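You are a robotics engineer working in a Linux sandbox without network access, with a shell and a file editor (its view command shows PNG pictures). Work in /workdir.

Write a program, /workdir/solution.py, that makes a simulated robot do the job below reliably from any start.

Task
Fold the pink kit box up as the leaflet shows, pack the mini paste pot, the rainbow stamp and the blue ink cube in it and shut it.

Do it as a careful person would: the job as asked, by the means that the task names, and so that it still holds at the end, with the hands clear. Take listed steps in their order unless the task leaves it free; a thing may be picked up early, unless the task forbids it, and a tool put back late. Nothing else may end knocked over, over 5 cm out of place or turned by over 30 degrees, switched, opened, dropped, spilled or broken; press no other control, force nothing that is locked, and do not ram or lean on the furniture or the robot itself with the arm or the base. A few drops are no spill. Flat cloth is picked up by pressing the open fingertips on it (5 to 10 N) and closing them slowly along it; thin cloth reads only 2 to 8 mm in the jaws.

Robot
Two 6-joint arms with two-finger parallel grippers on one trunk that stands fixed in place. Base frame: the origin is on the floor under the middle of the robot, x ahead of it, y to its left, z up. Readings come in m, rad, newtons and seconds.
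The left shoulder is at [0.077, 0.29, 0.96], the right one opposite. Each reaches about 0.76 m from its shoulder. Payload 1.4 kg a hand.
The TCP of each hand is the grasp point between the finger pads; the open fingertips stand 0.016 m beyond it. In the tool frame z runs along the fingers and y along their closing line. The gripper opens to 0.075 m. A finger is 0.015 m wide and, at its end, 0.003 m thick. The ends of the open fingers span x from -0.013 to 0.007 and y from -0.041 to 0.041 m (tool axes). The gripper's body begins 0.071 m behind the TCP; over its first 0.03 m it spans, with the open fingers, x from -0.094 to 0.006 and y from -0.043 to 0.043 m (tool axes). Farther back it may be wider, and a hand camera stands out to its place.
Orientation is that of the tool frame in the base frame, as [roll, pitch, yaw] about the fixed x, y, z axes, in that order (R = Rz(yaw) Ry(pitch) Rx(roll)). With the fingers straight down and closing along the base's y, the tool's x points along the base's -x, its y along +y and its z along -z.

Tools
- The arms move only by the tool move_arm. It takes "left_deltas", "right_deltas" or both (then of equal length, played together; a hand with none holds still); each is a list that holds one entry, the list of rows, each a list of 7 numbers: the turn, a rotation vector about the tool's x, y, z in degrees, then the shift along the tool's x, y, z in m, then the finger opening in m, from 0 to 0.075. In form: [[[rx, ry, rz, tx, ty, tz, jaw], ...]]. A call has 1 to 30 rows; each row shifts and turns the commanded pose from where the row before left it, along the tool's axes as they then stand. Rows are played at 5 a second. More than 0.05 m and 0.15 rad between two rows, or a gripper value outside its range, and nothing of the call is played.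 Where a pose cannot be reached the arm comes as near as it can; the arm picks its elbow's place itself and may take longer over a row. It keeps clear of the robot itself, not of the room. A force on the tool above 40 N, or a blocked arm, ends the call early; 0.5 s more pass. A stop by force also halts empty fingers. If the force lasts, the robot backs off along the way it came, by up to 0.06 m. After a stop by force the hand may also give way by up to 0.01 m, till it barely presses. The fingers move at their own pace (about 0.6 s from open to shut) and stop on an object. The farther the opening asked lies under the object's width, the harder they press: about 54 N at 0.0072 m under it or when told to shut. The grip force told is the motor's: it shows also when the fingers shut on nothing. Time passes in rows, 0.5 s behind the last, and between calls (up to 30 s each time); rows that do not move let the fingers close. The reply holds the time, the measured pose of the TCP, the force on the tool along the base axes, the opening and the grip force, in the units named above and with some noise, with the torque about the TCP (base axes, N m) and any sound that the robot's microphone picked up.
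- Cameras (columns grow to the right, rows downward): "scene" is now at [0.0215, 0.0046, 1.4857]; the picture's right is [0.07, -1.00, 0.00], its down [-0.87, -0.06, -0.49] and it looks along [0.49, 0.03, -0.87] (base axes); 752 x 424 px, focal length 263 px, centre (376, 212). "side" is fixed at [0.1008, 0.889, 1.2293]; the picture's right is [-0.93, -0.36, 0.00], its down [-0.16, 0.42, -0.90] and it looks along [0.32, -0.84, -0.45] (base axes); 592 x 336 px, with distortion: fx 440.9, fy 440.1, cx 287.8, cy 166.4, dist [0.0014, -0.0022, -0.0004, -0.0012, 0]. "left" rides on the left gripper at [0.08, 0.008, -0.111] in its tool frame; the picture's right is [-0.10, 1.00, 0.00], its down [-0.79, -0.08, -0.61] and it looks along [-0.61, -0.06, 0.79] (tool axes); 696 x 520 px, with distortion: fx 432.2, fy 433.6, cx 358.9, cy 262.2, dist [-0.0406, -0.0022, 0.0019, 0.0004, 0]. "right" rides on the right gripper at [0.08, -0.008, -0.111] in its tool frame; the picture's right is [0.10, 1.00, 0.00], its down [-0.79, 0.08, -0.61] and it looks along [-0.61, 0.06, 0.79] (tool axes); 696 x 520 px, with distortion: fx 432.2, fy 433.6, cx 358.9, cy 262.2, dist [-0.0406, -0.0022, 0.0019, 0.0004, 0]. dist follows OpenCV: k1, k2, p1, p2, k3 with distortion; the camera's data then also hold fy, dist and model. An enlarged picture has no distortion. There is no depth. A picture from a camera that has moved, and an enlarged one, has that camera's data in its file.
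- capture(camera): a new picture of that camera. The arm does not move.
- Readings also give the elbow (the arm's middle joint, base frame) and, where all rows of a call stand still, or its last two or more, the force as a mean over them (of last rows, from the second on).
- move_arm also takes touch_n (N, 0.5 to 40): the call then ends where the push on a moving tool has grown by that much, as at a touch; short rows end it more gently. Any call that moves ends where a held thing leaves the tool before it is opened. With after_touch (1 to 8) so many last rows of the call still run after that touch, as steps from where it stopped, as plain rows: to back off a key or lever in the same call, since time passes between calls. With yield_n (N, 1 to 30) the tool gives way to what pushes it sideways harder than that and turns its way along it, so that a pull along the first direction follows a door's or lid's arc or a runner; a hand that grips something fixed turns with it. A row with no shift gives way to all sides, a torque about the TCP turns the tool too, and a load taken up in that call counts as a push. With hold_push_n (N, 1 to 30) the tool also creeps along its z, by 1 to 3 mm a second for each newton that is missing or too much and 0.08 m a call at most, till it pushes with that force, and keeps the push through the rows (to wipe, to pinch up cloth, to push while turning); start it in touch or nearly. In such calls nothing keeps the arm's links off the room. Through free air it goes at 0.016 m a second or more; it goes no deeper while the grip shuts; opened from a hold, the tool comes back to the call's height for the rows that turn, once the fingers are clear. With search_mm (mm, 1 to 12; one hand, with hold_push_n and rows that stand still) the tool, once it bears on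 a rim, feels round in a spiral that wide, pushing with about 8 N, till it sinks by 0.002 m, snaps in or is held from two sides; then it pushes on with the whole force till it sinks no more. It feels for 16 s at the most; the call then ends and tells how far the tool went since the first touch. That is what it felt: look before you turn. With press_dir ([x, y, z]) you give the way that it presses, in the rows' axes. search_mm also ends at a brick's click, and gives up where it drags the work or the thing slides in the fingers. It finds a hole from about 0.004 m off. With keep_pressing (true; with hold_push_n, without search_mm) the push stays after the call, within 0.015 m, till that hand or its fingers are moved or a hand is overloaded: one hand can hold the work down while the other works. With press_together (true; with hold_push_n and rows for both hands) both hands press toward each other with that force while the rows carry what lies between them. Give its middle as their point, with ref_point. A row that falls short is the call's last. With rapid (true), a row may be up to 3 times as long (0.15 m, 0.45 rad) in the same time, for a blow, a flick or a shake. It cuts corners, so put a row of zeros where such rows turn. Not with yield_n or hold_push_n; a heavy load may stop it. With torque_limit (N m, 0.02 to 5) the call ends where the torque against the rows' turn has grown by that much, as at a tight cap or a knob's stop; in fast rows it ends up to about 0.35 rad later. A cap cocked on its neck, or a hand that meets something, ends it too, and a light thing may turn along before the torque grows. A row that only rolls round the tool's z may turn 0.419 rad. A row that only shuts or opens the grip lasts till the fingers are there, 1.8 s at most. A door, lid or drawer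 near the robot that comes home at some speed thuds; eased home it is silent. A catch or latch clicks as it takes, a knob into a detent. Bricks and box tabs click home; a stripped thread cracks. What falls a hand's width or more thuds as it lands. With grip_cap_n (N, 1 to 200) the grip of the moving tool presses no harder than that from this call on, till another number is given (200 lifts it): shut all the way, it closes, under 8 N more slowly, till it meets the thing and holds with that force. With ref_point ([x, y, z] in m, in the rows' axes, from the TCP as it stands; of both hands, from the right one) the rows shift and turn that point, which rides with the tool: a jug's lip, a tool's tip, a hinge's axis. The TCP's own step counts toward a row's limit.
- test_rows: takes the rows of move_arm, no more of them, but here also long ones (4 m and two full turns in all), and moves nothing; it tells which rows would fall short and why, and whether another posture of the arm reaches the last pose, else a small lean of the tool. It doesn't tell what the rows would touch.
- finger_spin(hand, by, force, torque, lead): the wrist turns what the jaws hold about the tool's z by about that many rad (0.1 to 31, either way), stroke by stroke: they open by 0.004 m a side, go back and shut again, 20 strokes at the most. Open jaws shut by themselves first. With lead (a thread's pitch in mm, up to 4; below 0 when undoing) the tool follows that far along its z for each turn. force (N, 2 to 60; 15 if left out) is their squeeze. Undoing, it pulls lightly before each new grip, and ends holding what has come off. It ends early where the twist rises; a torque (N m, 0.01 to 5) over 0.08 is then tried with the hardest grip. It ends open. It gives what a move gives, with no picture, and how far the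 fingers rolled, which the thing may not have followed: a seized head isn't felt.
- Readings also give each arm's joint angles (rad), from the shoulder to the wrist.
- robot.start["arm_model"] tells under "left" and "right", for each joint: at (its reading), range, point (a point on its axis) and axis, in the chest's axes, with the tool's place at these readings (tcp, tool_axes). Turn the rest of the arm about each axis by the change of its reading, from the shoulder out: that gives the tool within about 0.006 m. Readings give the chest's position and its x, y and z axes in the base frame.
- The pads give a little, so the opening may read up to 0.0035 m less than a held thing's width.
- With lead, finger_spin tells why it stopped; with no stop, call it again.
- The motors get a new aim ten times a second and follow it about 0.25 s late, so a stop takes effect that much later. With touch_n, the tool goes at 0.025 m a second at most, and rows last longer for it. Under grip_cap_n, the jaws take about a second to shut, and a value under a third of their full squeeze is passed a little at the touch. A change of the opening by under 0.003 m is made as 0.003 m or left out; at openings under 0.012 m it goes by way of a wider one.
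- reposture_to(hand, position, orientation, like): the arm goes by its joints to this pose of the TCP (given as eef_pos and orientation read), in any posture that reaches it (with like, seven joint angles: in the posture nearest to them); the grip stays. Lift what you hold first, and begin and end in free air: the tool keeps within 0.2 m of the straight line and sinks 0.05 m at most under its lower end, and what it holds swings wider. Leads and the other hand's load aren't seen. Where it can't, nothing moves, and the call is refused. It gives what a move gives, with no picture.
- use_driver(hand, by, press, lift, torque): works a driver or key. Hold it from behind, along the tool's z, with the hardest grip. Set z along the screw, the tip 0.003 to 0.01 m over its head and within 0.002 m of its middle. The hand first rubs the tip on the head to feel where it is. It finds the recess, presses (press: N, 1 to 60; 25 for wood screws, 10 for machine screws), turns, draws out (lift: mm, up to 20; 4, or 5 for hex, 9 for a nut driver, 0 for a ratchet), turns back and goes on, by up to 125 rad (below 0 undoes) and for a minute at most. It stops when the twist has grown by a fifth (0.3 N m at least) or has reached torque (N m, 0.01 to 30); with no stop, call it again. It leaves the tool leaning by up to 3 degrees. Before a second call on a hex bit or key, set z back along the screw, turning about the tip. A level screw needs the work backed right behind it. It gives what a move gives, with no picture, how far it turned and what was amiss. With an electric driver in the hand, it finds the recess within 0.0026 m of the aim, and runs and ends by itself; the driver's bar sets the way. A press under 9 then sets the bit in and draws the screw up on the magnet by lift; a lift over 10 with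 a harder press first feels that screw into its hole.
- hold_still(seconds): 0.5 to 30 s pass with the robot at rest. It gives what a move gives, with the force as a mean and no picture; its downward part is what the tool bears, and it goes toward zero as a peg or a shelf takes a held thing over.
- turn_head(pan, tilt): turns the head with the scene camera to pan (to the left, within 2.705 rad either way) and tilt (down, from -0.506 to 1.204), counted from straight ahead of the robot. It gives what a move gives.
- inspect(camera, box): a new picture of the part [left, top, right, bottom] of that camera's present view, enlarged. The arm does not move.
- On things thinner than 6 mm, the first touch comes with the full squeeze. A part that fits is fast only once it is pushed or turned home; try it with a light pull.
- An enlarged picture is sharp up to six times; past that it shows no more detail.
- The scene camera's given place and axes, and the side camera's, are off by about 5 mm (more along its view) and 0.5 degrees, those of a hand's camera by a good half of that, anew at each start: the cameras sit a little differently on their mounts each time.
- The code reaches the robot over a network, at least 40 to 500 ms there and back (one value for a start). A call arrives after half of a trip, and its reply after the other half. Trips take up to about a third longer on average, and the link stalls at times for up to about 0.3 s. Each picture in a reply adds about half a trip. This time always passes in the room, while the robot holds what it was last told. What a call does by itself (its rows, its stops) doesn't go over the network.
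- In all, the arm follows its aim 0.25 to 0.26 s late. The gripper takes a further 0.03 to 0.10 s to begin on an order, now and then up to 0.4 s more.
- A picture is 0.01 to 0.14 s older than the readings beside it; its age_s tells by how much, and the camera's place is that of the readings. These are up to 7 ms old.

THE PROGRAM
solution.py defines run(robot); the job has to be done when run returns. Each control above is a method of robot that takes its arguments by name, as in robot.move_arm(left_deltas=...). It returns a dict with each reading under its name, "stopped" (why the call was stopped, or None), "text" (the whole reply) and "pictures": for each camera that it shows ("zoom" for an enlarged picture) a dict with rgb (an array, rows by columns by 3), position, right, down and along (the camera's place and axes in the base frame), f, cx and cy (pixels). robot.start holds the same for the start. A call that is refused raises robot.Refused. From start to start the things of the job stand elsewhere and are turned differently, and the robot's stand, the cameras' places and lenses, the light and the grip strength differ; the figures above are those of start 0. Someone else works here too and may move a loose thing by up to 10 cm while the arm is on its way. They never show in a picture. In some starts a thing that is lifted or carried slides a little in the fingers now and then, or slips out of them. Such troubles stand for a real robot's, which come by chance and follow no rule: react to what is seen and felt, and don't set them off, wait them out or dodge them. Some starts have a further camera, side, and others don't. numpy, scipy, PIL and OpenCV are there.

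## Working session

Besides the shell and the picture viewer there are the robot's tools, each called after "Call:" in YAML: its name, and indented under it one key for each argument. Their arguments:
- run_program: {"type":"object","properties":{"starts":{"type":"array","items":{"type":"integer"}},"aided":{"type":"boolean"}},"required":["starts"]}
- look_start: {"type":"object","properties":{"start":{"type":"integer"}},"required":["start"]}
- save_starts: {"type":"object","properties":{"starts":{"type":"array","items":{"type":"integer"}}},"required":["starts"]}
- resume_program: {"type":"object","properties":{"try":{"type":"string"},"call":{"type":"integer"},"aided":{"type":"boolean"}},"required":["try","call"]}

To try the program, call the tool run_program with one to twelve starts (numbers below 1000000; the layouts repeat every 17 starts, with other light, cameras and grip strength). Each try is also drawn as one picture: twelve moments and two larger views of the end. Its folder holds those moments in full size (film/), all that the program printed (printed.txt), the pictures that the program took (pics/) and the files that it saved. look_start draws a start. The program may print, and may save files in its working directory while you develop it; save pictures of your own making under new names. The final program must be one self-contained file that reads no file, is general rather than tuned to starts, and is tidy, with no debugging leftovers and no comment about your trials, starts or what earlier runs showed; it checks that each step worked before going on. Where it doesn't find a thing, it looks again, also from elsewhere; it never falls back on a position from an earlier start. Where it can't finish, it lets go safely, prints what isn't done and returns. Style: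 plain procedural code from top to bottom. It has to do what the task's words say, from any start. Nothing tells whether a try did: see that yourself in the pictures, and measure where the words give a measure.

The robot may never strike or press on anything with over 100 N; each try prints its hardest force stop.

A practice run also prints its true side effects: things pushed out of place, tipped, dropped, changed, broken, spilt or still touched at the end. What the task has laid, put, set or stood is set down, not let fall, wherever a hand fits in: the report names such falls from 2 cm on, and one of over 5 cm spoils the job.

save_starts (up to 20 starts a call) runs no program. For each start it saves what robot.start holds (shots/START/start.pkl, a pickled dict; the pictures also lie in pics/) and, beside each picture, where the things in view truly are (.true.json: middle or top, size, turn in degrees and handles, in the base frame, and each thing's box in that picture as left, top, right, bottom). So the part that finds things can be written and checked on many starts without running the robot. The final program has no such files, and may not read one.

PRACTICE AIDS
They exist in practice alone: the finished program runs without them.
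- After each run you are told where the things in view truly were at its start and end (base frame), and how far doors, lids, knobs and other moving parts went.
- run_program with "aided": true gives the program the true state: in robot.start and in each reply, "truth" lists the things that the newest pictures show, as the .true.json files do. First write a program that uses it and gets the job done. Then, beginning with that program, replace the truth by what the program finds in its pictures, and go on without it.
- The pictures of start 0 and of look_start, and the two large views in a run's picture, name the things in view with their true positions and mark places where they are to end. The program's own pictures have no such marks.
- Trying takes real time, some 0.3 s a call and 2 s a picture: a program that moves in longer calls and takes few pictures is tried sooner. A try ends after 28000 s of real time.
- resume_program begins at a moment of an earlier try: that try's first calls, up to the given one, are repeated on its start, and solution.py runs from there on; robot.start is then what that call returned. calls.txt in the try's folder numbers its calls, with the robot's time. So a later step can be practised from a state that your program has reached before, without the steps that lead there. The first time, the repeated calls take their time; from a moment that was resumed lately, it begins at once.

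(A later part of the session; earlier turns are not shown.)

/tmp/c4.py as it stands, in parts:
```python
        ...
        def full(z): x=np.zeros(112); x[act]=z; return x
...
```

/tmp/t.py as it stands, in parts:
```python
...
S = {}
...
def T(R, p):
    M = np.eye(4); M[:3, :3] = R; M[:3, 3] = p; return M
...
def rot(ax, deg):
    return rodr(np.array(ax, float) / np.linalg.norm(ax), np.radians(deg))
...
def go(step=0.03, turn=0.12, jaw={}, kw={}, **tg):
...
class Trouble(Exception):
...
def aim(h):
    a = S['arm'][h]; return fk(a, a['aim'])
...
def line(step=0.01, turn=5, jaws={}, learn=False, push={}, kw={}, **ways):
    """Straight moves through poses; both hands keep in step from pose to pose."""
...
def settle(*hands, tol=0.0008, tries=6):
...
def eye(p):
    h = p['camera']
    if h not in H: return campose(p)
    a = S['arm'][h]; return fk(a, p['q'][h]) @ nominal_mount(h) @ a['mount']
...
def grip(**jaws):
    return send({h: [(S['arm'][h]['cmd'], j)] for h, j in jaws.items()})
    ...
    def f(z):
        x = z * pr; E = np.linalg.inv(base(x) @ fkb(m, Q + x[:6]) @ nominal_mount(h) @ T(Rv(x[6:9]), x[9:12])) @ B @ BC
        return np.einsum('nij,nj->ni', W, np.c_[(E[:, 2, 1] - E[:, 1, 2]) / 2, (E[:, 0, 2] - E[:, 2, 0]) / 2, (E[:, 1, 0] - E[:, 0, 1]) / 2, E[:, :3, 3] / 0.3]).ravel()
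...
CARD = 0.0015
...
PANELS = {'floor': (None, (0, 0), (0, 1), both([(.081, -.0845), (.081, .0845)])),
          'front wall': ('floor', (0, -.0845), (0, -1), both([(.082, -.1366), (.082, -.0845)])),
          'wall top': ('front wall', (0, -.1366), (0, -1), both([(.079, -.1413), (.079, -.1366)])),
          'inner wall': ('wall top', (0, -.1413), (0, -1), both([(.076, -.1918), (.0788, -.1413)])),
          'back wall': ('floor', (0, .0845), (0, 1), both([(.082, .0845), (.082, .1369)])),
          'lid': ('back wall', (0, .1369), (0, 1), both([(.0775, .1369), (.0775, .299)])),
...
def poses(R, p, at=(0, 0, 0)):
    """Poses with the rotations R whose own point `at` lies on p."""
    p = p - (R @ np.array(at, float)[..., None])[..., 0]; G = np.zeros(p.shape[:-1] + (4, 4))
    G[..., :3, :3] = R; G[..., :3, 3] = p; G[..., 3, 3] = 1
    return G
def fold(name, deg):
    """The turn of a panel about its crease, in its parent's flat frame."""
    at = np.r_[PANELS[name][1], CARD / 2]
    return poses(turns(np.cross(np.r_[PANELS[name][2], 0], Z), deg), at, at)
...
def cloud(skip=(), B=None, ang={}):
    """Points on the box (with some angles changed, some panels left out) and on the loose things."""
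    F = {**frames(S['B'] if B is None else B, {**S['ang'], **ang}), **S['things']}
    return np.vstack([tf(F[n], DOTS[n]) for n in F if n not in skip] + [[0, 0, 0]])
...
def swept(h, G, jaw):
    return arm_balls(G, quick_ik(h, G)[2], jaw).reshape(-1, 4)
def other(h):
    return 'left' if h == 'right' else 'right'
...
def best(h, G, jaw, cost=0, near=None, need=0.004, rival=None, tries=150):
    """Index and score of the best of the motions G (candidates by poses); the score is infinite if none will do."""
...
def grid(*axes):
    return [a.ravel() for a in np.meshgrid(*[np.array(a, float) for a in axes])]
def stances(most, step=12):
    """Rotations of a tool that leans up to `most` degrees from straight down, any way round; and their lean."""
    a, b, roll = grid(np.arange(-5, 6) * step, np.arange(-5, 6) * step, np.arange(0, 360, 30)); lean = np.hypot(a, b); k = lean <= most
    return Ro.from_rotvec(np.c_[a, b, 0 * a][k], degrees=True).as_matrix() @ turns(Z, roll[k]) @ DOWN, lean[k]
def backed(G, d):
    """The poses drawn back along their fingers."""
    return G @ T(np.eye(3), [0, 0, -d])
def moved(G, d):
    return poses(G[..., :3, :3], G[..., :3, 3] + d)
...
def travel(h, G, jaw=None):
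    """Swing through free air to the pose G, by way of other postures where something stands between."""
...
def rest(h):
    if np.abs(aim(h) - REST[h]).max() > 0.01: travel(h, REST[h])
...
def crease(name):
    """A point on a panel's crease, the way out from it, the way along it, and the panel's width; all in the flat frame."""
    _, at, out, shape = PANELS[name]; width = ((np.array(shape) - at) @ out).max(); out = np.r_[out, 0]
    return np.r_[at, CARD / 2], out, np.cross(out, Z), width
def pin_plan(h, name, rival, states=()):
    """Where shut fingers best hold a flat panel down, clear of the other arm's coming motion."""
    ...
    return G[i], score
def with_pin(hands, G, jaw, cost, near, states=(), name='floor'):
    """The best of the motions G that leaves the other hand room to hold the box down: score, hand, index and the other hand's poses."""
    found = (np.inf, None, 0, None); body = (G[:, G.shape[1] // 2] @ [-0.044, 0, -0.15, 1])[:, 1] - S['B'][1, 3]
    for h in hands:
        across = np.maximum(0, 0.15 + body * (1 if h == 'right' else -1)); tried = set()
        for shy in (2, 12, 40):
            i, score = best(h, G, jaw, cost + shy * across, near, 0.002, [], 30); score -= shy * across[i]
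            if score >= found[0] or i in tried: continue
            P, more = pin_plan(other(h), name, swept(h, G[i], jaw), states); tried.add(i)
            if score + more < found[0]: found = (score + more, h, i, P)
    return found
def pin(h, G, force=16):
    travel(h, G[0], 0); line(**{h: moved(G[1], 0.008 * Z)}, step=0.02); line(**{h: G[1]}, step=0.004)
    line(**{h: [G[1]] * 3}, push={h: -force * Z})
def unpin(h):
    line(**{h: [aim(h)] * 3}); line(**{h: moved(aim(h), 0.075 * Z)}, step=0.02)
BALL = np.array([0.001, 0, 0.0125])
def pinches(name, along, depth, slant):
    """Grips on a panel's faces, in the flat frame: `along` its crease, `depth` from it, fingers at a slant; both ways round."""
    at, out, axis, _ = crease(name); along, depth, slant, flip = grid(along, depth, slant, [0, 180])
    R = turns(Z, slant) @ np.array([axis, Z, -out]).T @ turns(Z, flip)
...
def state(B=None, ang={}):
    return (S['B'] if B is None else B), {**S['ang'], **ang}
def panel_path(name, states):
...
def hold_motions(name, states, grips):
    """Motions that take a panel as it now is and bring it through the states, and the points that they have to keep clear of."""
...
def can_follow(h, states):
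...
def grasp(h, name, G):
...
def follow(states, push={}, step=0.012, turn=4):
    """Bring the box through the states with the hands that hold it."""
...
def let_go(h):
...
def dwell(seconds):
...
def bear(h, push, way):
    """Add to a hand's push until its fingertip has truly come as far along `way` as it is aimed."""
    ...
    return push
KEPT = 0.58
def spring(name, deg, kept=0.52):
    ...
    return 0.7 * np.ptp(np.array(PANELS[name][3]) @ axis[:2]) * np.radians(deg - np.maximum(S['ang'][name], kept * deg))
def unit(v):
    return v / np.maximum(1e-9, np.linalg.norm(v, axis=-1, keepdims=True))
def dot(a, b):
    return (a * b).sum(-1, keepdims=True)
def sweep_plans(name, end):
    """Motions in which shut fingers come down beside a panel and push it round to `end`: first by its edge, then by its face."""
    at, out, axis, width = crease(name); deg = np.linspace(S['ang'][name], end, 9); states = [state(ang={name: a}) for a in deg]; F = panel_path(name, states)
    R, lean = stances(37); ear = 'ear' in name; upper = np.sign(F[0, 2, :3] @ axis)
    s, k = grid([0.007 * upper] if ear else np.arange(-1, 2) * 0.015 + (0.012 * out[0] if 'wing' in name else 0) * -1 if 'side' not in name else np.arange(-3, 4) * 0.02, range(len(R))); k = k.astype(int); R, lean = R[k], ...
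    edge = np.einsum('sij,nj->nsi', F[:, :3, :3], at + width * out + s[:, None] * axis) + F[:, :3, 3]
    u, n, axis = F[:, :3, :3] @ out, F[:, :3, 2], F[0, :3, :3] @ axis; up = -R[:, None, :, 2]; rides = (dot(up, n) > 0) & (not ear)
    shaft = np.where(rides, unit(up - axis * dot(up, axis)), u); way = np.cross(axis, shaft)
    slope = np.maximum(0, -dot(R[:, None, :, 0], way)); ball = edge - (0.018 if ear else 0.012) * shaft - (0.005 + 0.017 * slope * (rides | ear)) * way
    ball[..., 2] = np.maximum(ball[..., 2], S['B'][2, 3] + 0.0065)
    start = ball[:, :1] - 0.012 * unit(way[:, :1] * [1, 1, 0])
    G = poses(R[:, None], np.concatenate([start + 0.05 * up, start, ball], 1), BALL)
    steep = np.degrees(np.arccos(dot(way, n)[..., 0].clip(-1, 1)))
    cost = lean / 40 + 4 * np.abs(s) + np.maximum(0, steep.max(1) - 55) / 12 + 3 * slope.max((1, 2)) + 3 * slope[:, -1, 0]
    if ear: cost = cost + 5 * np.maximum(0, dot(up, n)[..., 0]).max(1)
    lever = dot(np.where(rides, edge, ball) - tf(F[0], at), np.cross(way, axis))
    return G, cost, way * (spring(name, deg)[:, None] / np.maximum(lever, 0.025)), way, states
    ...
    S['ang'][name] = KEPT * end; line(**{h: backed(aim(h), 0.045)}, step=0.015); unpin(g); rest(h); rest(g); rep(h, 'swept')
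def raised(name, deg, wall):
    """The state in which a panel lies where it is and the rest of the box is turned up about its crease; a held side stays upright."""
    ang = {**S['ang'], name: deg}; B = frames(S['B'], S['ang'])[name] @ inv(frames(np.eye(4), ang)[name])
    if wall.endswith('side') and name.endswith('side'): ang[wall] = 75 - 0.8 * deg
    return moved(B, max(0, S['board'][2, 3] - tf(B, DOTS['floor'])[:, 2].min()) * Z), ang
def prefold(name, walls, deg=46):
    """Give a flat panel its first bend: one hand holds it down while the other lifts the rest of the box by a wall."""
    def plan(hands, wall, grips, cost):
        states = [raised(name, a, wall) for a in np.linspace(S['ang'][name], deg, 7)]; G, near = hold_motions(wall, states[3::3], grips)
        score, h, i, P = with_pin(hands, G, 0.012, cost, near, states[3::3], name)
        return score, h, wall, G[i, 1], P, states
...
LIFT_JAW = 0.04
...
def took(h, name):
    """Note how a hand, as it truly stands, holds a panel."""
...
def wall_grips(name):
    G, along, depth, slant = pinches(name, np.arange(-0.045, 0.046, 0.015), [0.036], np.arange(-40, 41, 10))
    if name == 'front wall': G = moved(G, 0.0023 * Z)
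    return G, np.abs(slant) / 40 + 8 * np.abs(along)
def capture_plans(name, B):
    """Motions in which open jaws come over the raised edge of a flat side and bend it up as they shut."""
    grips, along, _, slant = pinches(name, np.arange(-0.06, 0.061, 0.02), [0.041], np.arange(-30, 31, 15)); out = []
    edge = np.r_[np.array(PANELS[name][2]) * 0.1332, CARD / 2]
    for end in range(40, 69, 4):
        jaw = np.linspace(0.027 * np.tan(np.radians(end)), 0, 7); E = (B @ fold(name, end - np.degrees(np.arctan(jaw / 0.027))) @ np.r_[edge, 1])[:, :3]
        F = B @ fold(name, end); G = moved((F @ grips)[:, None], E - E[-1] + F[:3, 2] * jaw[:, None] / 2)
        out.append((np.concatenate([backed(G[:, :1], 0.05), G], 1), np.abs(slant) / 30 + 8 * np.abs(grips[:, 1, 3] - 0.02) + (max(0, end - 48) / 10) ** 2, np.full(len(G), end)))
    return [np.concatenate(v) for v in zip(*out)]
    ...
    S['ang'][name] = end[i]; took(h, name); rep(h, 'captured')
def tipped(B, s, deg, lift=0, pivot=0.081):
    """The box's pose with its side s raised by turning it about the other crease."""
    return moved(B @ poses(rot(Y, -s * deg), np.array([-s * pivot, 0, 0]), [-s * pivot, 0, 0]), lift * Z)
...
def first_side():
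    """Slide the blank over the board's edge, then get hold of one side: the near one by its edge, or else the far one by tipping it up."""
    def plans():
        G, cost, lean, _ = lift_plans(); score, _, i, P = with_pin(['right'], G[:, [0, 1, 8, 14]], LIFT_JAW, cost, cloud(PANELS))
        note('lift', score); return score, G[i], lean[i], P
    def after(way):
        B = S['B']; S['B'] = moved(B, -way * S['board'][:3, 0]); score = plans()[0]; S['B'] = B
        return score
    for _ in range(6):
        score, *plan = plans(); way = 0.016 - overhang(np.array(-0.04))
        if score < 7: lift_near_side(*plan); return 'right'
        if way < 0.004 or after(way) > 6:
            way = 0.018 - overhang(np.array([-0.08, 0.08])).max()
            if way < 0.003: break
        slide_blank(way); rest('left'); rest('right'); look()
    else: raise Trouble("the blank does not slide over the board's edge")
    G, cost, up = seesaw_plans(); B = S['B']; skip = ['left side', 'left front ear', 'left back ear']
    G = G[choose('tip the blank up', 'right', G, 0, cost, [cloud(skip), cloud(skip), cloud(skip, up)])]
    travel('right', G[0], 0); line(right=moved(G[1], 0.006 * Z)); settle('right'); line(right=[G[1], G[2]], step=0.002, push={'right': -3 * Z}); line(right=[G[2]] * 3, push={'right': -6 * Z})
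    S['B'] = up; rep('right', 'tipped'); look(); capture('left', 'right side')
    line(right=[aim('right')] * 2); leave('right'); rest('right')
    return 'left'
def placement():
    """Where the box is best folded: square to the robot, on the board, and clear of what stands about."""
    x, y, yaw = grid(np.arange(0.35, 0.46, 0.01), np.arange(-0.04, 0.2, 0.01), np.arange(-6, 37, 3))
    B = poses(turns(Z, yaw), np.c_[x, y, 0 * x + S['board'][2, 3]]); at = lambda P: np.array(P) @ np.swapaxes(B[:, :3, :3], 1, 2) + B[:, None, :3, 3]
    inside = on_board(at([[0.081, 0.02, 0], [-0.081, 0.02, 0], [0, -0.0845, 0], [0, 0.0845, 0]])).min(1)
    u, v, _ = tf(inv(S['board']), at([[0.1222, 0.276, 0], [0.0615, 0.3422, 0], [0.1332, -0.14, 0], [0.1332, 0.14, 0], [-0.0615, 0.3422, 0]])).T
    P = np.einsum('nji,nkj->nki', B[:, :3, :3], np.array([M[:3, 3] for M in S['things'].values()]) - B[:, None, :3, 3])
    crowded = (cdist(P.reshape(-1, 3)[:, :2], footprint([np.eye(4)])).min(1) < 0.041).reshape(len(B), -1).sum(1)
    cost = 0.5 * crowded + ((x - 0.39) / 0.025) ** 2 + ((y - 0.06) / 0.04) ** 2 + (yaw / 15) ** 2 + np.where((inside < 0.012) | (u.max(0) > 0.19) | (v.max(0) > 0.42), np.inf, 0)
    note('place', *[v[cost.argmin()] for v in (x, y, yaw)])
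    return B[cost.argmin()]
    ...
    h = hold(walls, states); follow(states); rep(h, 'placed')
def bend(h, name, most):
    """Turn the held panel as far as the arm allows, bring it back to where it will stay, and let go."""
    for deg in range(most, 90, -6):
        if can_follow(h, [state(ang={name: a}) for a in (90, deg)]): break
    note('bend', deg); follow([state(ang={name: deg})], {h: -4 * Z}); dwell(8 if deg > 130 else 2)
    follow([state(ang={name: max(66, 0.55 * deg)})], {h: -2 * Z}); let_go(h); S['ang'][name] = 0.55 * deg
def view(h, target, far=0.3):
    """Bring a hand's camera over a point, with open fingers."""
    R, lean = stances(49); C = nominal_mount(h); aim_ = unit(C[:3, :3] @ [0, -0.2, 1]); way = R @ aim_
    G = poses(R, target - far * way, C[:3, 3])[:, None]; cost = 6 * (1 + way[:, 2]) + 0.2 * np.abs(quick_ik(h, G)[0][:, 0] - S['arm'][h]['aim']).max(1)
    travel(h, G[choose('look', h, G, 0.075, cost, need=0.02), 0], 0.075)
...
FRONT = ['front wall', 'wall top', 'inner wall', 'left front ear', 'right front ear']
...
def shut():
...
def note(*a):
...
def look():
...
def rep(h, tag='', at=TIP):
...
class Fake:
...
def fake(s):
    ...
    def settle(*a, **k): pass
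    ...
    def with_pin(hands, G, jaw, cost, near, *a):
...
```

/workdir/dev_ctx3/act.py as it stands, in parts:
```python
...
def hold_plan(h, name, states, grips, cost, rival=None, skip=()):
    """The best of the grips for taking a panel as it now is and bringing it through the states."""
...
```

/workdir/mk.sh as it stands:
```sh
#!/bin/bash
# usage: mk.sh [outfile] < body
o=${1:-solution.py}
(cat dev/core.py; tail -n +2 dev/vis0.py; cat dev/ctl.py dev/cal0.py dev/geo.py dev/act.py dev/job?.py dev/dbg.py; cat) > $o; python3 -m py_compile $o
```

```bash
cd /workdir; export OMP_NUM_THREADS=1; cp -r dev dev_ctx6
python3 - <<'E'
import re
a=open('dev/act.py').read()
old=a[a.index('def with_pin('):a.index('def pin(h, G')]
new='''def hold_plan(h, wall, rival, states):
    """Where a hand best takes a wall to bring it through the states, clear of the other arm's coming motion."""
    grips, cost = wall_grips(wall); G, near = hold_motions(wall, states, grips)
    if len(rival): cost = cost + 25 * np.maximum(0, 0.17 - cdist((G[:, -1] @ [-0.03, 0, -0.11, 1])[:, :3], rival[::3, :3]).min(1))
    i, score = best(h, G, 0.012, cost, near, 0.002, rival)
    return G[i], score
def with_help(hands, G, jaw, cost, near, helper, name, states=()):
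    """The best of the motions G that leaves the other hand room to hold a panel: score, hand, index and the other hand's poses."""
    found = (np.inf, None, 0, None); body = (G[:, G.shape[1] // 2] @ [-0.044, 0, -0.15, 1])[:, 1] - S['B'][1, 3]
    for h in hands:
        across = np.maximum(0, 0.15 + body * (1 if h == 'right' else -1)); tried = set()
        for shy in (2, 12, 40):
            i, score = best(h, G, jaw, cost + shy * across, near, 0.002, [], 30); score -= shy * across[i]
            if score >= found[0] or i in tried: continue
            P, more = helper(other(h), name, swept(h, G[i], jaw), states); tried.add(i)
            if score + more < found[0]: found = (score + more, h, i, P)
    return found
'''
a=a.replace(old,new)
a=a.replace("with_pin(hands, G, 0.012, cost, near, states[3::3], name)","with_help(hands, G, 0.012, cost, near, pin_plan, name, states[3::3])")
old=a[a.index('def sweep_plans('):a.index('def raised(')]
new='''def sweep_plans(ear, side, end):
    """Motions in which shut fingers come down beside an ear of an upright side and push it round to `end`."""
    at, out, axis, width = crease(ear); deg = np.linspace(S['ang'][ear], end, 10); states = [state(ang={side: 90, ear: a}) for a in deg]; F = panel_path(ear, states)
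    R, lean = stances(43, 8); high = 0.009 * np.sign(F[0, 2, :3] @ axis); r, k = grid([0.032, 0.041], range(len(R))); k = k.astype(int); R, lean = R[k], lean[k]
    n = F[:, :3, 2]; face = np.einsum('sij,nj->nsi', F[:, :3, :3], at + r[:, None] * out + high * axis) + F[:, :3, 3]
    up = -R[:, None, :, 2]; slope = np.maximum(0, -dot(R[:, None, :, 0], n)); over = np.maximum(0, dot(up, n))
    ball = face - (0.005 + 0.017 * slope + 0.018 * over) * n; start = ball[:, :1] - 0.012 * n[0]
    G = poses(R[:, None], np.concatenate([start + 0.05 * up, start, ball], 1), BALL)
    cost = lean / 40 + 50 * (0.041 - r) + 2 * slope.max((1, 2)) + 3 * slope[:, -1, 0] + 3 * over.max((1, 2))
    return G, cost, n * np.minimum(1.2, (deg - deg[0]) / 25)[:, None], n, states
def fold_ear(ear, end=168):
    """Push an ear well past its place and keep it there a while, as the other hand holds its side upright."""
    side = PANELS[ear][0]; G, cost, push, way, states = sweep_plans(ear, side, end); some = [0, 1, 5, 8, 11]
    near = [cloud((), *states[0])] * 2 + [cloud([ear], *states[j - 2]) for j in some[2:]]
    score, h, i, P = with_help(H, G[:, some], 0, cost, near, hold_plan, side, states[::9]); note('sweep', ear, h, score)
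    if score == np.inf: raise Trouble('the hands find no way to fold the ' + ear)
    G, g = G[i], other(h); was = S['ang'][side]
    if S.get('dry'): S['ang'][ear] = 0.56 * end; return
    rest(h); grasp(g, side, P[1]); follow(states[:1], {g: -8 * Z}); travel(h, G[0], 0)
    line(**{h: G[1]}); settle(h, tol=0.0015); line(**{h: list(G[2:])}, step=1, push={h: push}); rep(h, 'end')
    bear(h, push[-1], way[-1]); rep(h, 'borne'); dwell(5)
    back = [j for j in range(8, -1, -1) if states[j + 1][1][ear] > 0.56 * end - 5]
    line(**{h: list(G[2:][back])}, step=1, push={h: push[back] * np.linspace(0.7, 0, len(back))[:, None]})
    S['ang'][ear] = 0.56 * end; line(**{h: backed(aim(h), 0.045)}, step=0.015); rest(h)
    follow([state(ang={side: was})]); let_go(g); rest(g); rep(h, 'swept')
'''
a=a.replace(old,new)
a=a[:a.index('KEPT = 0.58')]+a[a.index('def unit(v)'):]
open('dev/act.py','w').write(a)
j=open('dev/job1.py').read()
j=j.replace("with_pin(['right'], G[:, [0, 1, 8, 14]], LIFT_JAW, cost, cloud(PANELS))","with_help(['right'], G[:, [0, 1, 8, 14]], LIFT_JAW, cost, cloud(PANELS), pin_plan, 'floor')")
old=j[j.index('def capture_plans('):j.index('def tipped(')]
new='''def capture_plans(name, gain):
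    """Motions in which open jaws come over a side's edge, steeper than it by `gain` degrees, and bend it up as they shut."""
    grips, along, _, slant = pinches(name, np.arange(-0.06, 0.061, 0.015), [0.04], np.arange(-50, 51, 10)); end = S['ang'][name] + gain
    edge = np.r_[np.array(PANELS[name][2]) * 0.1332, CARD / 2]; jaws = np.linspace(0.027 * np.tan(np.radians(gain)), 0, 6)
    E = (S['B'] @ fold(name, end - np.degrees(np.arctan(jaws / 0.027))) @ np.r_[edge, 1])[:, :3]; F = S['B'] @ fold(name, end)
    G = moved((F @ grips)[:, None], E - E[-1] + F[:3, 2] * jaws[:, None] / 2)
    return np.concatenate([backed(G[:, :1], 0.045), G], 1), grips, np.abs(slant) / 35 + 10 * np.abs(along), jaws
def capture_plan(name, hands, gains, states):
    """The best way to take a side and bring it through the states: score, hand, gain, poses and openings."""
    found = (np.inf,); near = [cloud([name, 'floor'])] * 3 + [cloud([name], *s) for s in states]; F = panel_path(name, states)
    for gain in gains:
        G, grips, cost, jaws = capture_plans(name, gain); P = np.concatenate([G[:, [0, 1, -1]], F @ grips[:, None]], 1); cost = cost + gain / 12
        for h in hands:
            if gain / 12 > found[0]: break
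            i, score = best(h, P, np.r_[[jaws[0] + 0.016] * 2, np.full(1 + len(F), 0.004)], cost, near, 0.002, None if len(hands) == 1 else [], 30)
            if score < found[0]: found = (score, h, gain, G[i], jaws)
    return found
def capture(name, h, gain, G, jaws):
    travel(h, G[0], np.clip(jaws[0] + 0.016, 0.026, 0.075)); line(**{h: backed(G[1], 0.03)}); settle(h, tol=0.0015); line(**{h: G[1]}, step=0.006); settle(h, tol=0.002); rep(h, 'over')
    if gain > 5: line(**{h: list(G[1:])}, step=1, jaws={h: np.where(jaws < 0.012, 0, jaws)})
    grip(**{h: 0}); S['ang'][name] += gain; took(h, name); rep(h, 'captured')
def fold_side(name):
    """Take a side and turn it as far past upright as an arm can."""
    for end in (140, 125, 110):
        score, *plan = capture_plan(name, H, range(0, 31, 6), [state(ang={name: a}) for a in (90, (90 + end) / 2, end)])
        if score < 10: break
    else: raise Trouble('no hand finds a way to fold the ' + name)
    note('side', name, end, score, *plan[:2])
    if S.get('dry'): S['ang'][name] = 0.57 * end; return
    rest(other(plan[0])); capture(name, *plan); bend(plan[0], name); rest(plan[0])
'''
j=j.replace(old,new)
j=j.replace("""look(); capture('left', 'right side')
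""","""look()
    score, *plan = capture_plan('right side', ['left'], range(36, 69, 4), [state(ang={'right side': 75})]); note('capture', score, *plan[:2])
    if score == np.inf: raise Trouble('the left hand finds no way to take the far side')
    capture('right side', *plan)
""")
old=j[j.index('def bend('):j.index('def view(')]
new='''def bend(h, name):
    """Turn the held side as far as the arm allows, bring it back to where it will stay, and let go."""
    for deg in range(144, 85, -6):
        if can_follow(h, [state(ang={name: a}) for a in (80, (80 + deg) / 2, deg)]): break
    note('bend', deg); follow([state(ang={name: deg})], {h: -5 * Z}); rep(h, 'bent'); dwell(8 if deg > 130 else 2)
    follow([state(ang={name: max(62, 0.56 * deg)})], {h: -2 * Z}); let_go(h); S['ang'][name] = 0.56 * deg
'''
j=j.replace(old,new)
j=j.replace("np.arange(-6, 37, 3))","np.arange(18, 37, 3))").replace("((x - 0.39) / 0.025) ** 2 + ((y - 0.06) / 0.04) ** 2 + (yaw / 15) ** 2","((x - 0.385) / 0.025) ** 2 + ((y - 0.05) / 0.04) ** 2 + ((yaw - 24) / 6) ** 2")
j=j.replace("np.arange(-0.045, 0.046, 0.015), [0.036], np.arange(-40, 41, 10))","np.arange(-0.06, 0.061, 0.015), [0.036], np.arange(-50, 51, 10))")
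open('dev/job1.py','w').write(j)
E
./mk.sh /tmp/t.py <<'E'
for s in eval(sys.argv[1]):
    fake(s); t=time.time(); print('--',s); S['dry']=1
    try:
        rest('left'); rest('right'); P=placement(); S['B']=P; S['things']={}; S['ang'].update({'left side':45})
        prefold('right side',['left side'],68); S['ang']['left side']=62
        fold_side('right side'); fold_side('left side')
        for e in ('left back ear','right front ear','right back ear','left front ear'): fold_ear(e)
    except Trouble as e: print('TROUBLE',e)
    print('%.0fs'%(time.time()-t))
E
(python3 /tmp/t.py '[5,6,0]' > /tmp/o1 2>&1 & python3 /tmp/t.py '[11,8,10]' > /tmp/o2 2>&1; wait; cat /tmp/o1 /tmp/o2) | tr '\n' ';' | sed 's/-- /\n/g'
```

```text
5;place 0.38 0.05 24.0;prefold right side right left side 3.183;side right side 140 2.651 left 18;side left side 140 0.693 left 0;sweep left back ear left 4.485;sweep right front ear right 4.446;sweep right back ear None inf;TROUBLE the hands find no way to fold the right back ear;1s;
6;place 0.42 0.05 24.0;prefold right side right left side 3.061;side right side 140 3.293 left 24;side left side 140 0.845 left 0;sweep left back ear left 4.204;sweep right front ear None inf;TROUBLE the hands find no way to fold the right front ear;1s;
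0;place 0.38 0.05 24.0;prefold right side right left side 3.179;side right side 140 3.218 left 24;side left side 140 0.697 left 0;sweep left back ear left 4.485;sweep right front ear right 4.446;sweep right back ear None inf;TROUBLE the hands find no way to fold the right back ear;1s;
11;place 0.41 0.05 24.0;prefold right side right left side 2.889;side right side 140 3.143 left 24;side left side 140 0.571 left 0;sweep left back ear left 4.204;sweep right front ear right 4.764;sweep right back ear None inf;TROUBLE the hands find no way to fold the right back ear;2s;
8;place 0.38 0.05 24.0;prefold right side right left side 3.178;side right side 140 2.968 left 18;side left side 140 0.693 left 0;sweep left back ear left 4.485;sweep right front ear right 4.446;sweep right back ear None inf;TROUBLE the hands find no way to fold the right back ear;1s;
10;place 0.38 0.05 24.0;prefold right side right left side 3.181;side right side 140 2.651 left 18;side left side 140 0.697 left 0;sweep left back ear left 4.485;sweep right front ear right 4.446;sweep right back ear None inf;TROUBLE the hands find no way to fold the right back ear;1s;
```

```bash
cd /workdir; export OMP_NUM_THREADS=1; ./mk.sh /tmp/t.py <<'E'
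out=[]
def note(*a): out.append(' '.join('%.1f'%x if isinstance(x,(float,np.floating)) else str(x)[0] for x in a[1:] if x in H or isinstance(x,(float,np.floating)) or (isinstance(x,str) and x[0].isdigit())))
for x,y,yaw in eval(sys.argv[1]):
    fake(5); S['dry']=1; S['things']={}; S['board']=T(np.eye(3),[x+.04,.1,.738]); rest('left'); rest('right'); S['B']=T(rot(Z,yaw),[x,y,.738]); print(x,y,yaw,end=': ')
    def tr(tag,f,*a):
        out.clear()
        try: f(*a); print(tag,'+'.join(o for o in out if o),end=' | ')
        except Trouble as e: print(tag,'--',end=' | ')
    S['ang'].update({'left side':62,'right side':35})
    tr('far',fold_side,'right side'); S['ang'].update({'left side':82,'right side':82})
    for e in ('left back ear','right front ear','right back ear','left front ear'): tr(''.join(w[0] for w in e.split()),fold_ear,e); S['ang'][e]=94
    tr('pre',prefold,'front wall',['left side','right side']); S['ang']['front wall']=24
    tr('roll',roll_front); print()
E
(python3 /tmp/t.py '[(x,y,w) for x in (.38,) for y in (-.02,.02,.06) for w in (0,8,16,24)]' > /tmp/o1 2>&1 & python3 /tmp/t.py '[(x,y,w) for x in (.41,) for y in (-.02,.02,.06) for w in (0,8,16,24)]' > /tmp/o2 2>&1; wait; cat /tmp/o1 /tmp/o2)
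```

```text
0.38 -0.02 0: far -- | lbe l 5.1 | rfe -- | rbe -- | lfe -- | pre l 3.5 | roll r 0+r 0+l 1 | 
0.38 -0.02 8: far 4.5 l | lbe l 4.1 | rfe -- | rbe l 6.9 | lfe -- | pre l 3.6 | roll r 0+r 0+l 1 | 
0.38 -0.02 16: far 3.4 l | lbe l 4.1 | rfe r 5.0 | rbe -- | lfe -- | pre l 4.2 | roll r 0+r 0+l 1 | 
0.38 -0.02 24: far 2.5 l | lbe l 4.1 | rfe r 3.9 | rbe -- | lfe -- | pre l 4.8 | roll r 1+r 0+l 1 | 
0.38 0.02 0: far -- | lbe -- | rfe r 5.3 | rbe -- | lfe -- | pre l 3.1 | roll r 0+r 0+l 1 | 
0.38 0.02 8: far 4.3 l | lbe l 5.0 | rfe r 6.2 | rbe -- | lfe -- | pre l 3.2 | roll r 0+r 0+l 1 | 
0.38 0.02 16: far 3.3 l | lbe l 4.4 | rfe r 5.0 | rbe -- | lfe -- | pre l 4.1 | roll r 0+r 0+l 1 | 
0.38 0.02 24: far 2.6 l | lbe l 4.1 | rfe r 3.9 | rbe -- | lfe -- | pre l 4.8 | roll r 0+r 0+l 1 | 
0.38 0.06 0: far -- | lbe -- | rfe r 4.6 | rbe l 4.9 | lfe r 4.7 | pre l 3.5 | roll r 0+r 0+l 1 | 
0.38 0.06 8: far 4.3 l | lbe l 5.0 | rfe r 5.0 | rbe -- | lfe -- | pre l 3.1 | roll r 0+r 0+l 1 | 
0.38 0.06 16: far 3.3 l | lbe l 4.8 | rfe -- | rbe -- | lfe -- | pre l 3.9 | roll r 0+r 0+l 1 | 
0.38 0.06 24: far 2.7 l | lbe l 4.5 | rfe r 4.4 | rbe -- | lfe -- | pre l 4.8 | roll r 0+r 0+l 1 | 
0.41 -0.02 0: far -- | lbe -- | rfe -- | rbe l 6.7 | lfe -- | pre l 2.9 | roll r 0+r 0+l 1 | 
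0.41 -0.02 8: far 5.3 l | lbe l 4.6 | rfe r 3.9 | rbe l 6.9 | lfe -- | pre l 3.2 | roll r 0+r 0+l 1 | 
0.41 -0.02 16: far 4.1 l | lbe l 4.5 | rfe -- | rbe -- | lfe -- | pre l 3.8 | roll r 0+r 0+l 1 | 
0.41 -0.02 24: far 3.1 l | lbe l 4.1 | rfe r 4.4 | rbe -- | lfe -- | pre l 4.6 | roll r 1+r 0+l 1 | 
0.41 0.02 0: far -- | lbe -- | rfe r 4.5 | rbe -- | lfe -- | pre l 3.0 | roll r 0+r 0+l 1 | 
0.41 0.02 8: far 5.3 l | lbe l 5.0 | rfe r 5.4 | rbe -- | lfe -- | pre l 3.2 | roll r 0+r 0+l 1 | 
0.41 0.02 16: far 3.9 l | lbe l 4.4 | rfe -- | rbe -- | lfe -- | pre l 3.6 | roll r 0+r 0+l 1 | 
0.41 0.02 24: far 3.1 l | lbe l 4.1 | rfe r 4.4 | rbe -- | lfe -- | pre l 4.4 | roll r 1+r 0+l 1 | 
0.41 0.06 0: far -- | lbe -- | rfe r 4.6 | rbe -- | lfe -- | pre l 3.0 | roll r 0+r 0+l 1 | 
0.41 0.06 8: far 5.6 l | lbe l 5.0 | rfe r 4.9 | rbe -- | lfe -- | pre l 3.2 | roll r 0+r 0+l 1 | 
0.41 0.06 16: far 3.9 l | lbe l 4.7 | rfe -- | rbe -- | lfe -- | pre l 3.6 | roll r 0+r 0+l 1 | 
0.41 0.06 24: far 3.1 l | lbe l 4.1 | rfe r 3.8 | rbe -- | lfe -- | pre l 4.8 | roll r 0+r 0+l 1 | 
```

```bash
cd /workdir; export OMP_NUM_THREADS=1
python3 - <<'E'
a=open('dev/act.py').read()
a=a[:a.index('def hold_plan(')]+a[a.index('def with_help('):]
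a=a.replace("def with_help(hands, G, jaw, cost, near, helper, name, states=()):","def with_pin(hands, G, jaw, cost, near, states=(), name='floor'):").replace("helper(other(h)","pin_plan(other(h)")
a=a.replace("with_help(hands, G, 0.012, cost, near, pin_plan, name, states[3::3])","with_pin(hands, G, 0.012, cost, near, states[3::3], name)")
a=a.replace("def sweep_plans(ear, side, end):","def sweep_plans(ear, end):").replace("state(ang={side: 90, ear: a})","state(ang={ear: a})")
old=a[a.index('def fold_ear('):a.index('def raised(')]
new='''def fold_ear(ear, end):
    """Push an ear well past its place and keep it there a while, as the other hand holds the floor down."""
    G, cost, push, way, states = sweep_plans(ear, end); some = [0, 1, 5, 8, 11]
    near = [cloud()] * 2 + [cloud([ear], *states[j - 2]) for j in some[2:]]
    score, h, i, P = with_pin(H, G[:, some], 0, cost, near, states[-1:]); note('sweep', ear, h, score)
    if score == np.inf: raise Trouble('the hands find no way to fold the ' + ear)
    G, g = G[i], other(h)
    if S.get('dry'): S['ang'][ear] = 0.56 * end; return
    rest(g); travel(h, G[0], 0); pin(g, P)
    line(**{h: G[1]}); settle(h, tol=0.0015); line(**{h: list(G[2:])}, step=1, push={h: push}); rep(h, 'end')
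    bear(h, push[-1], way[-1]); rep(h, 'borne'); dwell(5)
    back = [j for j in range(8, -1, -1) if states[j + 1][1][ear] > 0.56 * end - 8]
    line(**{h: list(G[2:][back])}, step=1, push={h: push[back] * np.linspace(0.7, 0, len(back))[:, None]})
    S['ang'][ear] = 0.56 * end; line(**{h: backed(aim(h), 0.045)}, step=0.015); unpin(g); rest(h); rest(g); rep(h, 'swept')
'''
a=a.replace(old,new)
open('dev/act.py','w').write(a)
j=open('dev/job1.py').read()
j=j.replace("with_help(['right'], G[:, [0, 1, 8, 14]], LIFT_JAW, cost, cloud(PANELS), pin_plan, 'floor')","with_pin(['right'], G[:, [0, 1, 8, 14]], LIFT_JAW, cost, cloud(PANELS))")
open('dev/job1.py','w').write(j)
E
./mk.sh /tmp/t.py <<'E'
out=[]
def note(*a): out.append(' '.join('%.1f'%x if isinstance(x,(float,np.floating)) else str(x)[0] for x in a[1:] if x in H or isinstance(x,(float,np.floating)) or (isinstance(x,str) and x[0].isdigit())))
for x,y,yaw in eval(sys.argv[1]):
    fake(5); S['dry']=1; S['things']={}; S['board']=T(np.eye(3),[x+.04,.1,.738]); rest('left'); rest('right'); S['B']=T(rot(Z,yaw),[x,y,.738]); print(x,y,yaw,end=': ')
    def tr(tag,f,*a):
        out.clear()
        try: f(*a); print(tag,'+'.join(o for o in out if o),end=' | ')
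        except Trouble as e: print(tag,'--',end=' | ')
    S['ang'].update({'left side':80,'right side':80})
    for e in ('right front ear','right back ear','left front ear','left back ear'): tr(''.join(w[0] for w in e.split()),fold_ear,e,145)
    S['ang'].update({n:90 for n in FRONT+['left side','right side']})
    for e in ('right back ear','left back ear'): tr(''.join(w[0] for w in e.split()),fold_ear,e,168)
    print()
E
(python3 /tmp/t.py '[(x,y,w) for x in (.38,) for y in (.02,.06,.1) for w in (16,24,32)]' > /tmp/o1 2>&1 & python3 /tmp/t.py '[(x,y,w) for x in (.42,) for y in (.02,.06,.1) for w in (16,24,32)]' > /tmp/o2 2>&1; wait; cat /tmp/o1 /tmp/o2)
```

```text
0.38 0.02 16: rfe r 2.1 | rbe l 1.7 | lfe r 1.9 | lbe l 3.4 | rbe l 5.8 | lbe l 3.4 | 
0.38 0.02 24: rfe r 2.4 | rbe l 2.4 | lfe r 1.7 | lbe l 4.5 | rbe l 6.4 | lbe l 3.1 | 
0.38 0.02 32: rfe r 3.0 | rbe l 2.3 | lfe r 1.7 | lbe l 5.6 | rbe l 5.0 | lbe l 2.9 | 
0.38 0.06 16: rfe r 2.2 | rbe l 1.2 | lfe r 1.9 | lbe l 3.3 | rbe -- | lbe l 3.8 | 
0.38 0.06 24: rfe r 3.0 | rbe l 1.5 | lfe r 1.8 | lbe l 4.1 | rbe -- | lbe l 3.1 | 
0.38 0.06 32: rfe r 3.4 | rbe l 1.7 | lfe r 1.7 | lbe l 5.1 | rbe l 5.7 | lbe l 2.9 | 
0.38 0.1 16: rfe r 2.9 | rbe l 1.4 | lfe r 2.2 | lbe l 3.0 | rbe -- | lbe l 3.8 | 
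0.38 0.1 24: rfe r 3.0 | rbe l 1.3 | lfe r 1.6 | lbe l 4.0 | rbe -- | lbe l 3.1 | 
0.38 0.1 32: rfe r 3.5 | rbe l 1.5 | lfe r 1.5 | lbe l 5.1 | rbe -- | lbe l 2.8 | 
0.42 0.02 16: rfe r 2.8 | rbe l 1.5 | lfe r 1.9 | lbe l 3.1 | rbe -- | lbe l 3.8 | 
0.42 0.02 24: rfe r 3.3 | rbe l 2.2 | lfe r 1.6 | lbe l 3.5 | rbe l 5.8 | lbe l 3.1 | 
0.42 0.02 32: rfe r 3.9 | rbe l 2.1 | lfe r 1.6 | lbe l 4.4 | rbe l 5.0 | lbe l 2.9 | 
0.42 0.06 16: rfe r 2.7 | rbe l 1.0 | lfe r 1.9 | lbe l 3.1 | rbe -- | lbe l 3.9 | 
0.42 0.06 24: rfe r 4.0 | rbe l 1.6 | lfe r 1.6 | lbe l 3.4 | rbe -- | lbe l 2.6 | 
0.42 0.06 32: rfe r 4.3 | rbe l 1.5 | lfe r 1.6 | lbe l 3.8 | rbe l 5.7 | lbe l 3.1 | 
0.42 0.1 16: rfe r 2.8 | rbe l 1.2 | lfe r 2.0 | lbe l 2.8 | rbe -- | lbe l 4.1 | 
0.42 0.1 24: rfe r 3.9 | rbe l 1.1 | lfe r 1.9 | lbe l 3.6 | rbe -- | lbe l 3.2 | 
0.42 0.1 32: rfe r 5.6 | rbe l 1.4 | lfe r 1.7 | lbe l 4.2 | rbe -- | lbe l 3.3 | 
```

```bash
cd /workdir; ls runs | tail -8; ls runs/050*/ | head; for r in 047 048 050; do for f in runs/$r*/*.py; do echo == $f; sed -n '/^def spy2/,$p' $f | tail -n +14; done; done 2>/dev/null | head -80; cat runs/050*/printed.txt | cut -c1-170 | head -60; ls /tmp/*.txt
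```

```text
044_start5
045_start5
046_start5
047_start5
048_start5
049_start5
050_start5
051_start5
calls.txt
film
film.png
pics
printed.txt
solution.py
== runs/047_start5/solution.py
== runs/048_start5/solution.py
== runs/050_start5/solution.py
def body():
    n='left lid wing'; twist(n,[lid_state(n,25,15,24,6,88),lid_state(n,25,0,53,14,166)],8,lid_state(n,25,0,26,8,93)); S['ang'].update({'back wall':23,'lid':6})
    n='right lid wing'; twist(n,[lid_state(n,27,15,24,6,86),lid_state(n,29,0,45,28,166)],8,lid_state(n,27,0,26,12,93)); S['ang'].update({'back wall':22,'lid':10})
    rest('left'); look(); save_('w5'); n='flap'
    twist(n,[lid_state(n,25,27,S['ang']['back wall']+2,S['ang']['lid']+1,S['ang'][n]),lid_state(n,15,0,30,8,70),lid_state(n,5,0,25,8,115)],2,lid_state(n,5,0,22,8,60))
    rest('left'); let_go('right'); look(); hold(['left side'],[state(ang={'left side':86})]); h=list(S['held'])[0]; follow([state(ang={'left side':85})],{h:-10*Z}); follow([state(ang={'left side':89})]); let_go(h); rest(h); look(); print(angles()); save_('w6')
    shut()
def run(robot):
    load(robot, 'a5w3'); S['show'] = 'ls llidw rlidw bw lid lidflap'; guard(body)
shown 1 -2 -3 F 0 0 2 g6 bw=24 ls=91 lidflap=-8
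held 0 0 0 F -1 1 3 g1 llidw=88 ls=91 lid=6 lidflap=-8 rlidw=86
go -1 0 0 F 1 0 2 g1 llidw=161 ls=91 lid=15 lidflap=-18 rlidw=86
dwelt -1 0 0 F 1 0 2 g1 bw=50 llidw=161 ls=91 lid=15 lidflap=-18 rlidw=86
fw=90 iw=92 lfe=90 llidw=93 ls=91 lid=6 lidflap=-8 rfe=90 rs=89 wt=88 | box [0.381, 0.03, 0.739] 25.0 t0
shown 6 -8 -2 F -1 1 2 g6 llidw=93 ls=91 lid=5 lidflap=-8 rlidw=86
held 0 0 0 F -3 4 6 g1 llidw=93 ls=91 lid=5 lidflap=-8 rlidw=85
go 10 -1 3 F -1 0 1 g1 bw=50 llidw=93 ls=91 lid=18 lidflap=-24 rlidw=159
dwelt 10 -1 3 F -1 0 1 g1 llidw=93 ls=91 lid=18 lidflap=-24 rlidw=159
fw=90 iw=92 lfe=90 ls=91 lid=6 lidflap=-11 rfe=90 rlidw=93 rs=89 wt=88 | box [0.379, 0.03, 0.741] 27.0 t1
saved a5w5 at call 603
shown 0 -2 -1 F 0 0 1 g6 bw=21 ls=91 lid=6 lidflap=-11
held 0 0 0 F -9 7 8 g1 llidw=93 ls=91 lid=6 lidflap=-12 rlidw=93
go 2 -1 0 F 0 0 0 g1 llidw=93 ls=91 lid=11 lidflap=69 rlidw=93
go 1 -2 1 F 0 1 -1 g1 bw=24 llidw=93 ls=91 lid=9 lidflap=114 rlidw=93
dwelt 1 -2 1 F 0 1 -1 g1 bw=24 llidw=93 ls=91 lid=9 lidflap=114 rlidw=93
fw=90 iw=93 llidw=93 ls=91 lid=6 lidflap=61 rbe=94 rlidw=93 rs=89 wt=88 | box [0.38, 0.029, 0.739] 5.0 t0
draw back right 0.00
hold 0.0 left left side
draw back left 0.00
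bw=20 fw=90 iw=92 lbe=94 llidw=93 ls=91 lid=6 lidflap=61 rlidw=93 wt=88 | box [0.381, 0.03, 0.739] 5.0 t0
saved a5w6 at call 653
shut the lid left 2.39
hold the tray right 0.12
tuck the flap in right 2.06
rise 0 -2 0 F 0 0 0 g0 llidw=93 ls=91 lid=12 lidflap=61 rlidw=93
rise -2 0 -2 F 0 -1 0 g0 bw=90 llidw=93 ls=91 lid=23 lidflap=61 rlidw=93
draw back right 0.54
fall 0 -1 -2 F 0 -1 -1 g0 bw=90 llidw=93 ls=91 lid=36 lidflap=61 rlidw=93
fall -1 0 -2 F 0 -1 -1 g0 bw=90 llidw=93 ls=91 lid=48 lidflap=61 rlidw=93
fall -1 1 -3 F 0 0 -1 g0 bw=90 llidw=93 ls=91 lid=69 lidflap=61 rlidw=93
saved a5half at call 678
flap -4 5 1 F 0 1 1 g0 bw=87 llidw=93 ls=91 lid=76 lidflap=69 rlidw=93
borne -4 -1 -5 F 1 -3 1 g0 bw=87 llidw=93 ls=91 lid=76 lidflap=69 rlidw=93
in -2 -5 -2 F 0 0 0 g0 bw=90 llidw=93 ls=91 lid=83 lidflap=65 rlidw=93
in -4 5 -9 F 0 -1 -1 g0 bw=90 llidw=93 ls=91 lid=83 lidflap=65 rlidw=93
off -4 4 -9 F 1 -1 0 g0 bw=90 llidw=93 ls=91 lid=83 lidflap=65 rlidw=93
home -2 2 1 F 1 -2 -5 g0 bw=90 llidw=93 ls=91 lid=89 lidflap=5 rlidw=93
pressed -2 3 -2 F 0 -1 -12 g0 bw=90 llidw=93 ls=91 lid=89 lidflap=-14 rlidw=93
up 1 1 -3 F 0 -1 0 g0 bw=87 llidw=93 ls=91 lid=82 lidflap=-15 rlidw=93
later 0 0 -2 F 0 0 0 g0 bw=87 llidw=93 ls=91 lid=81 lidflap=-15 rlidw=93
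/tmp/body.txt
/tmp/opt.txt
/tmp/opt2.txt
```

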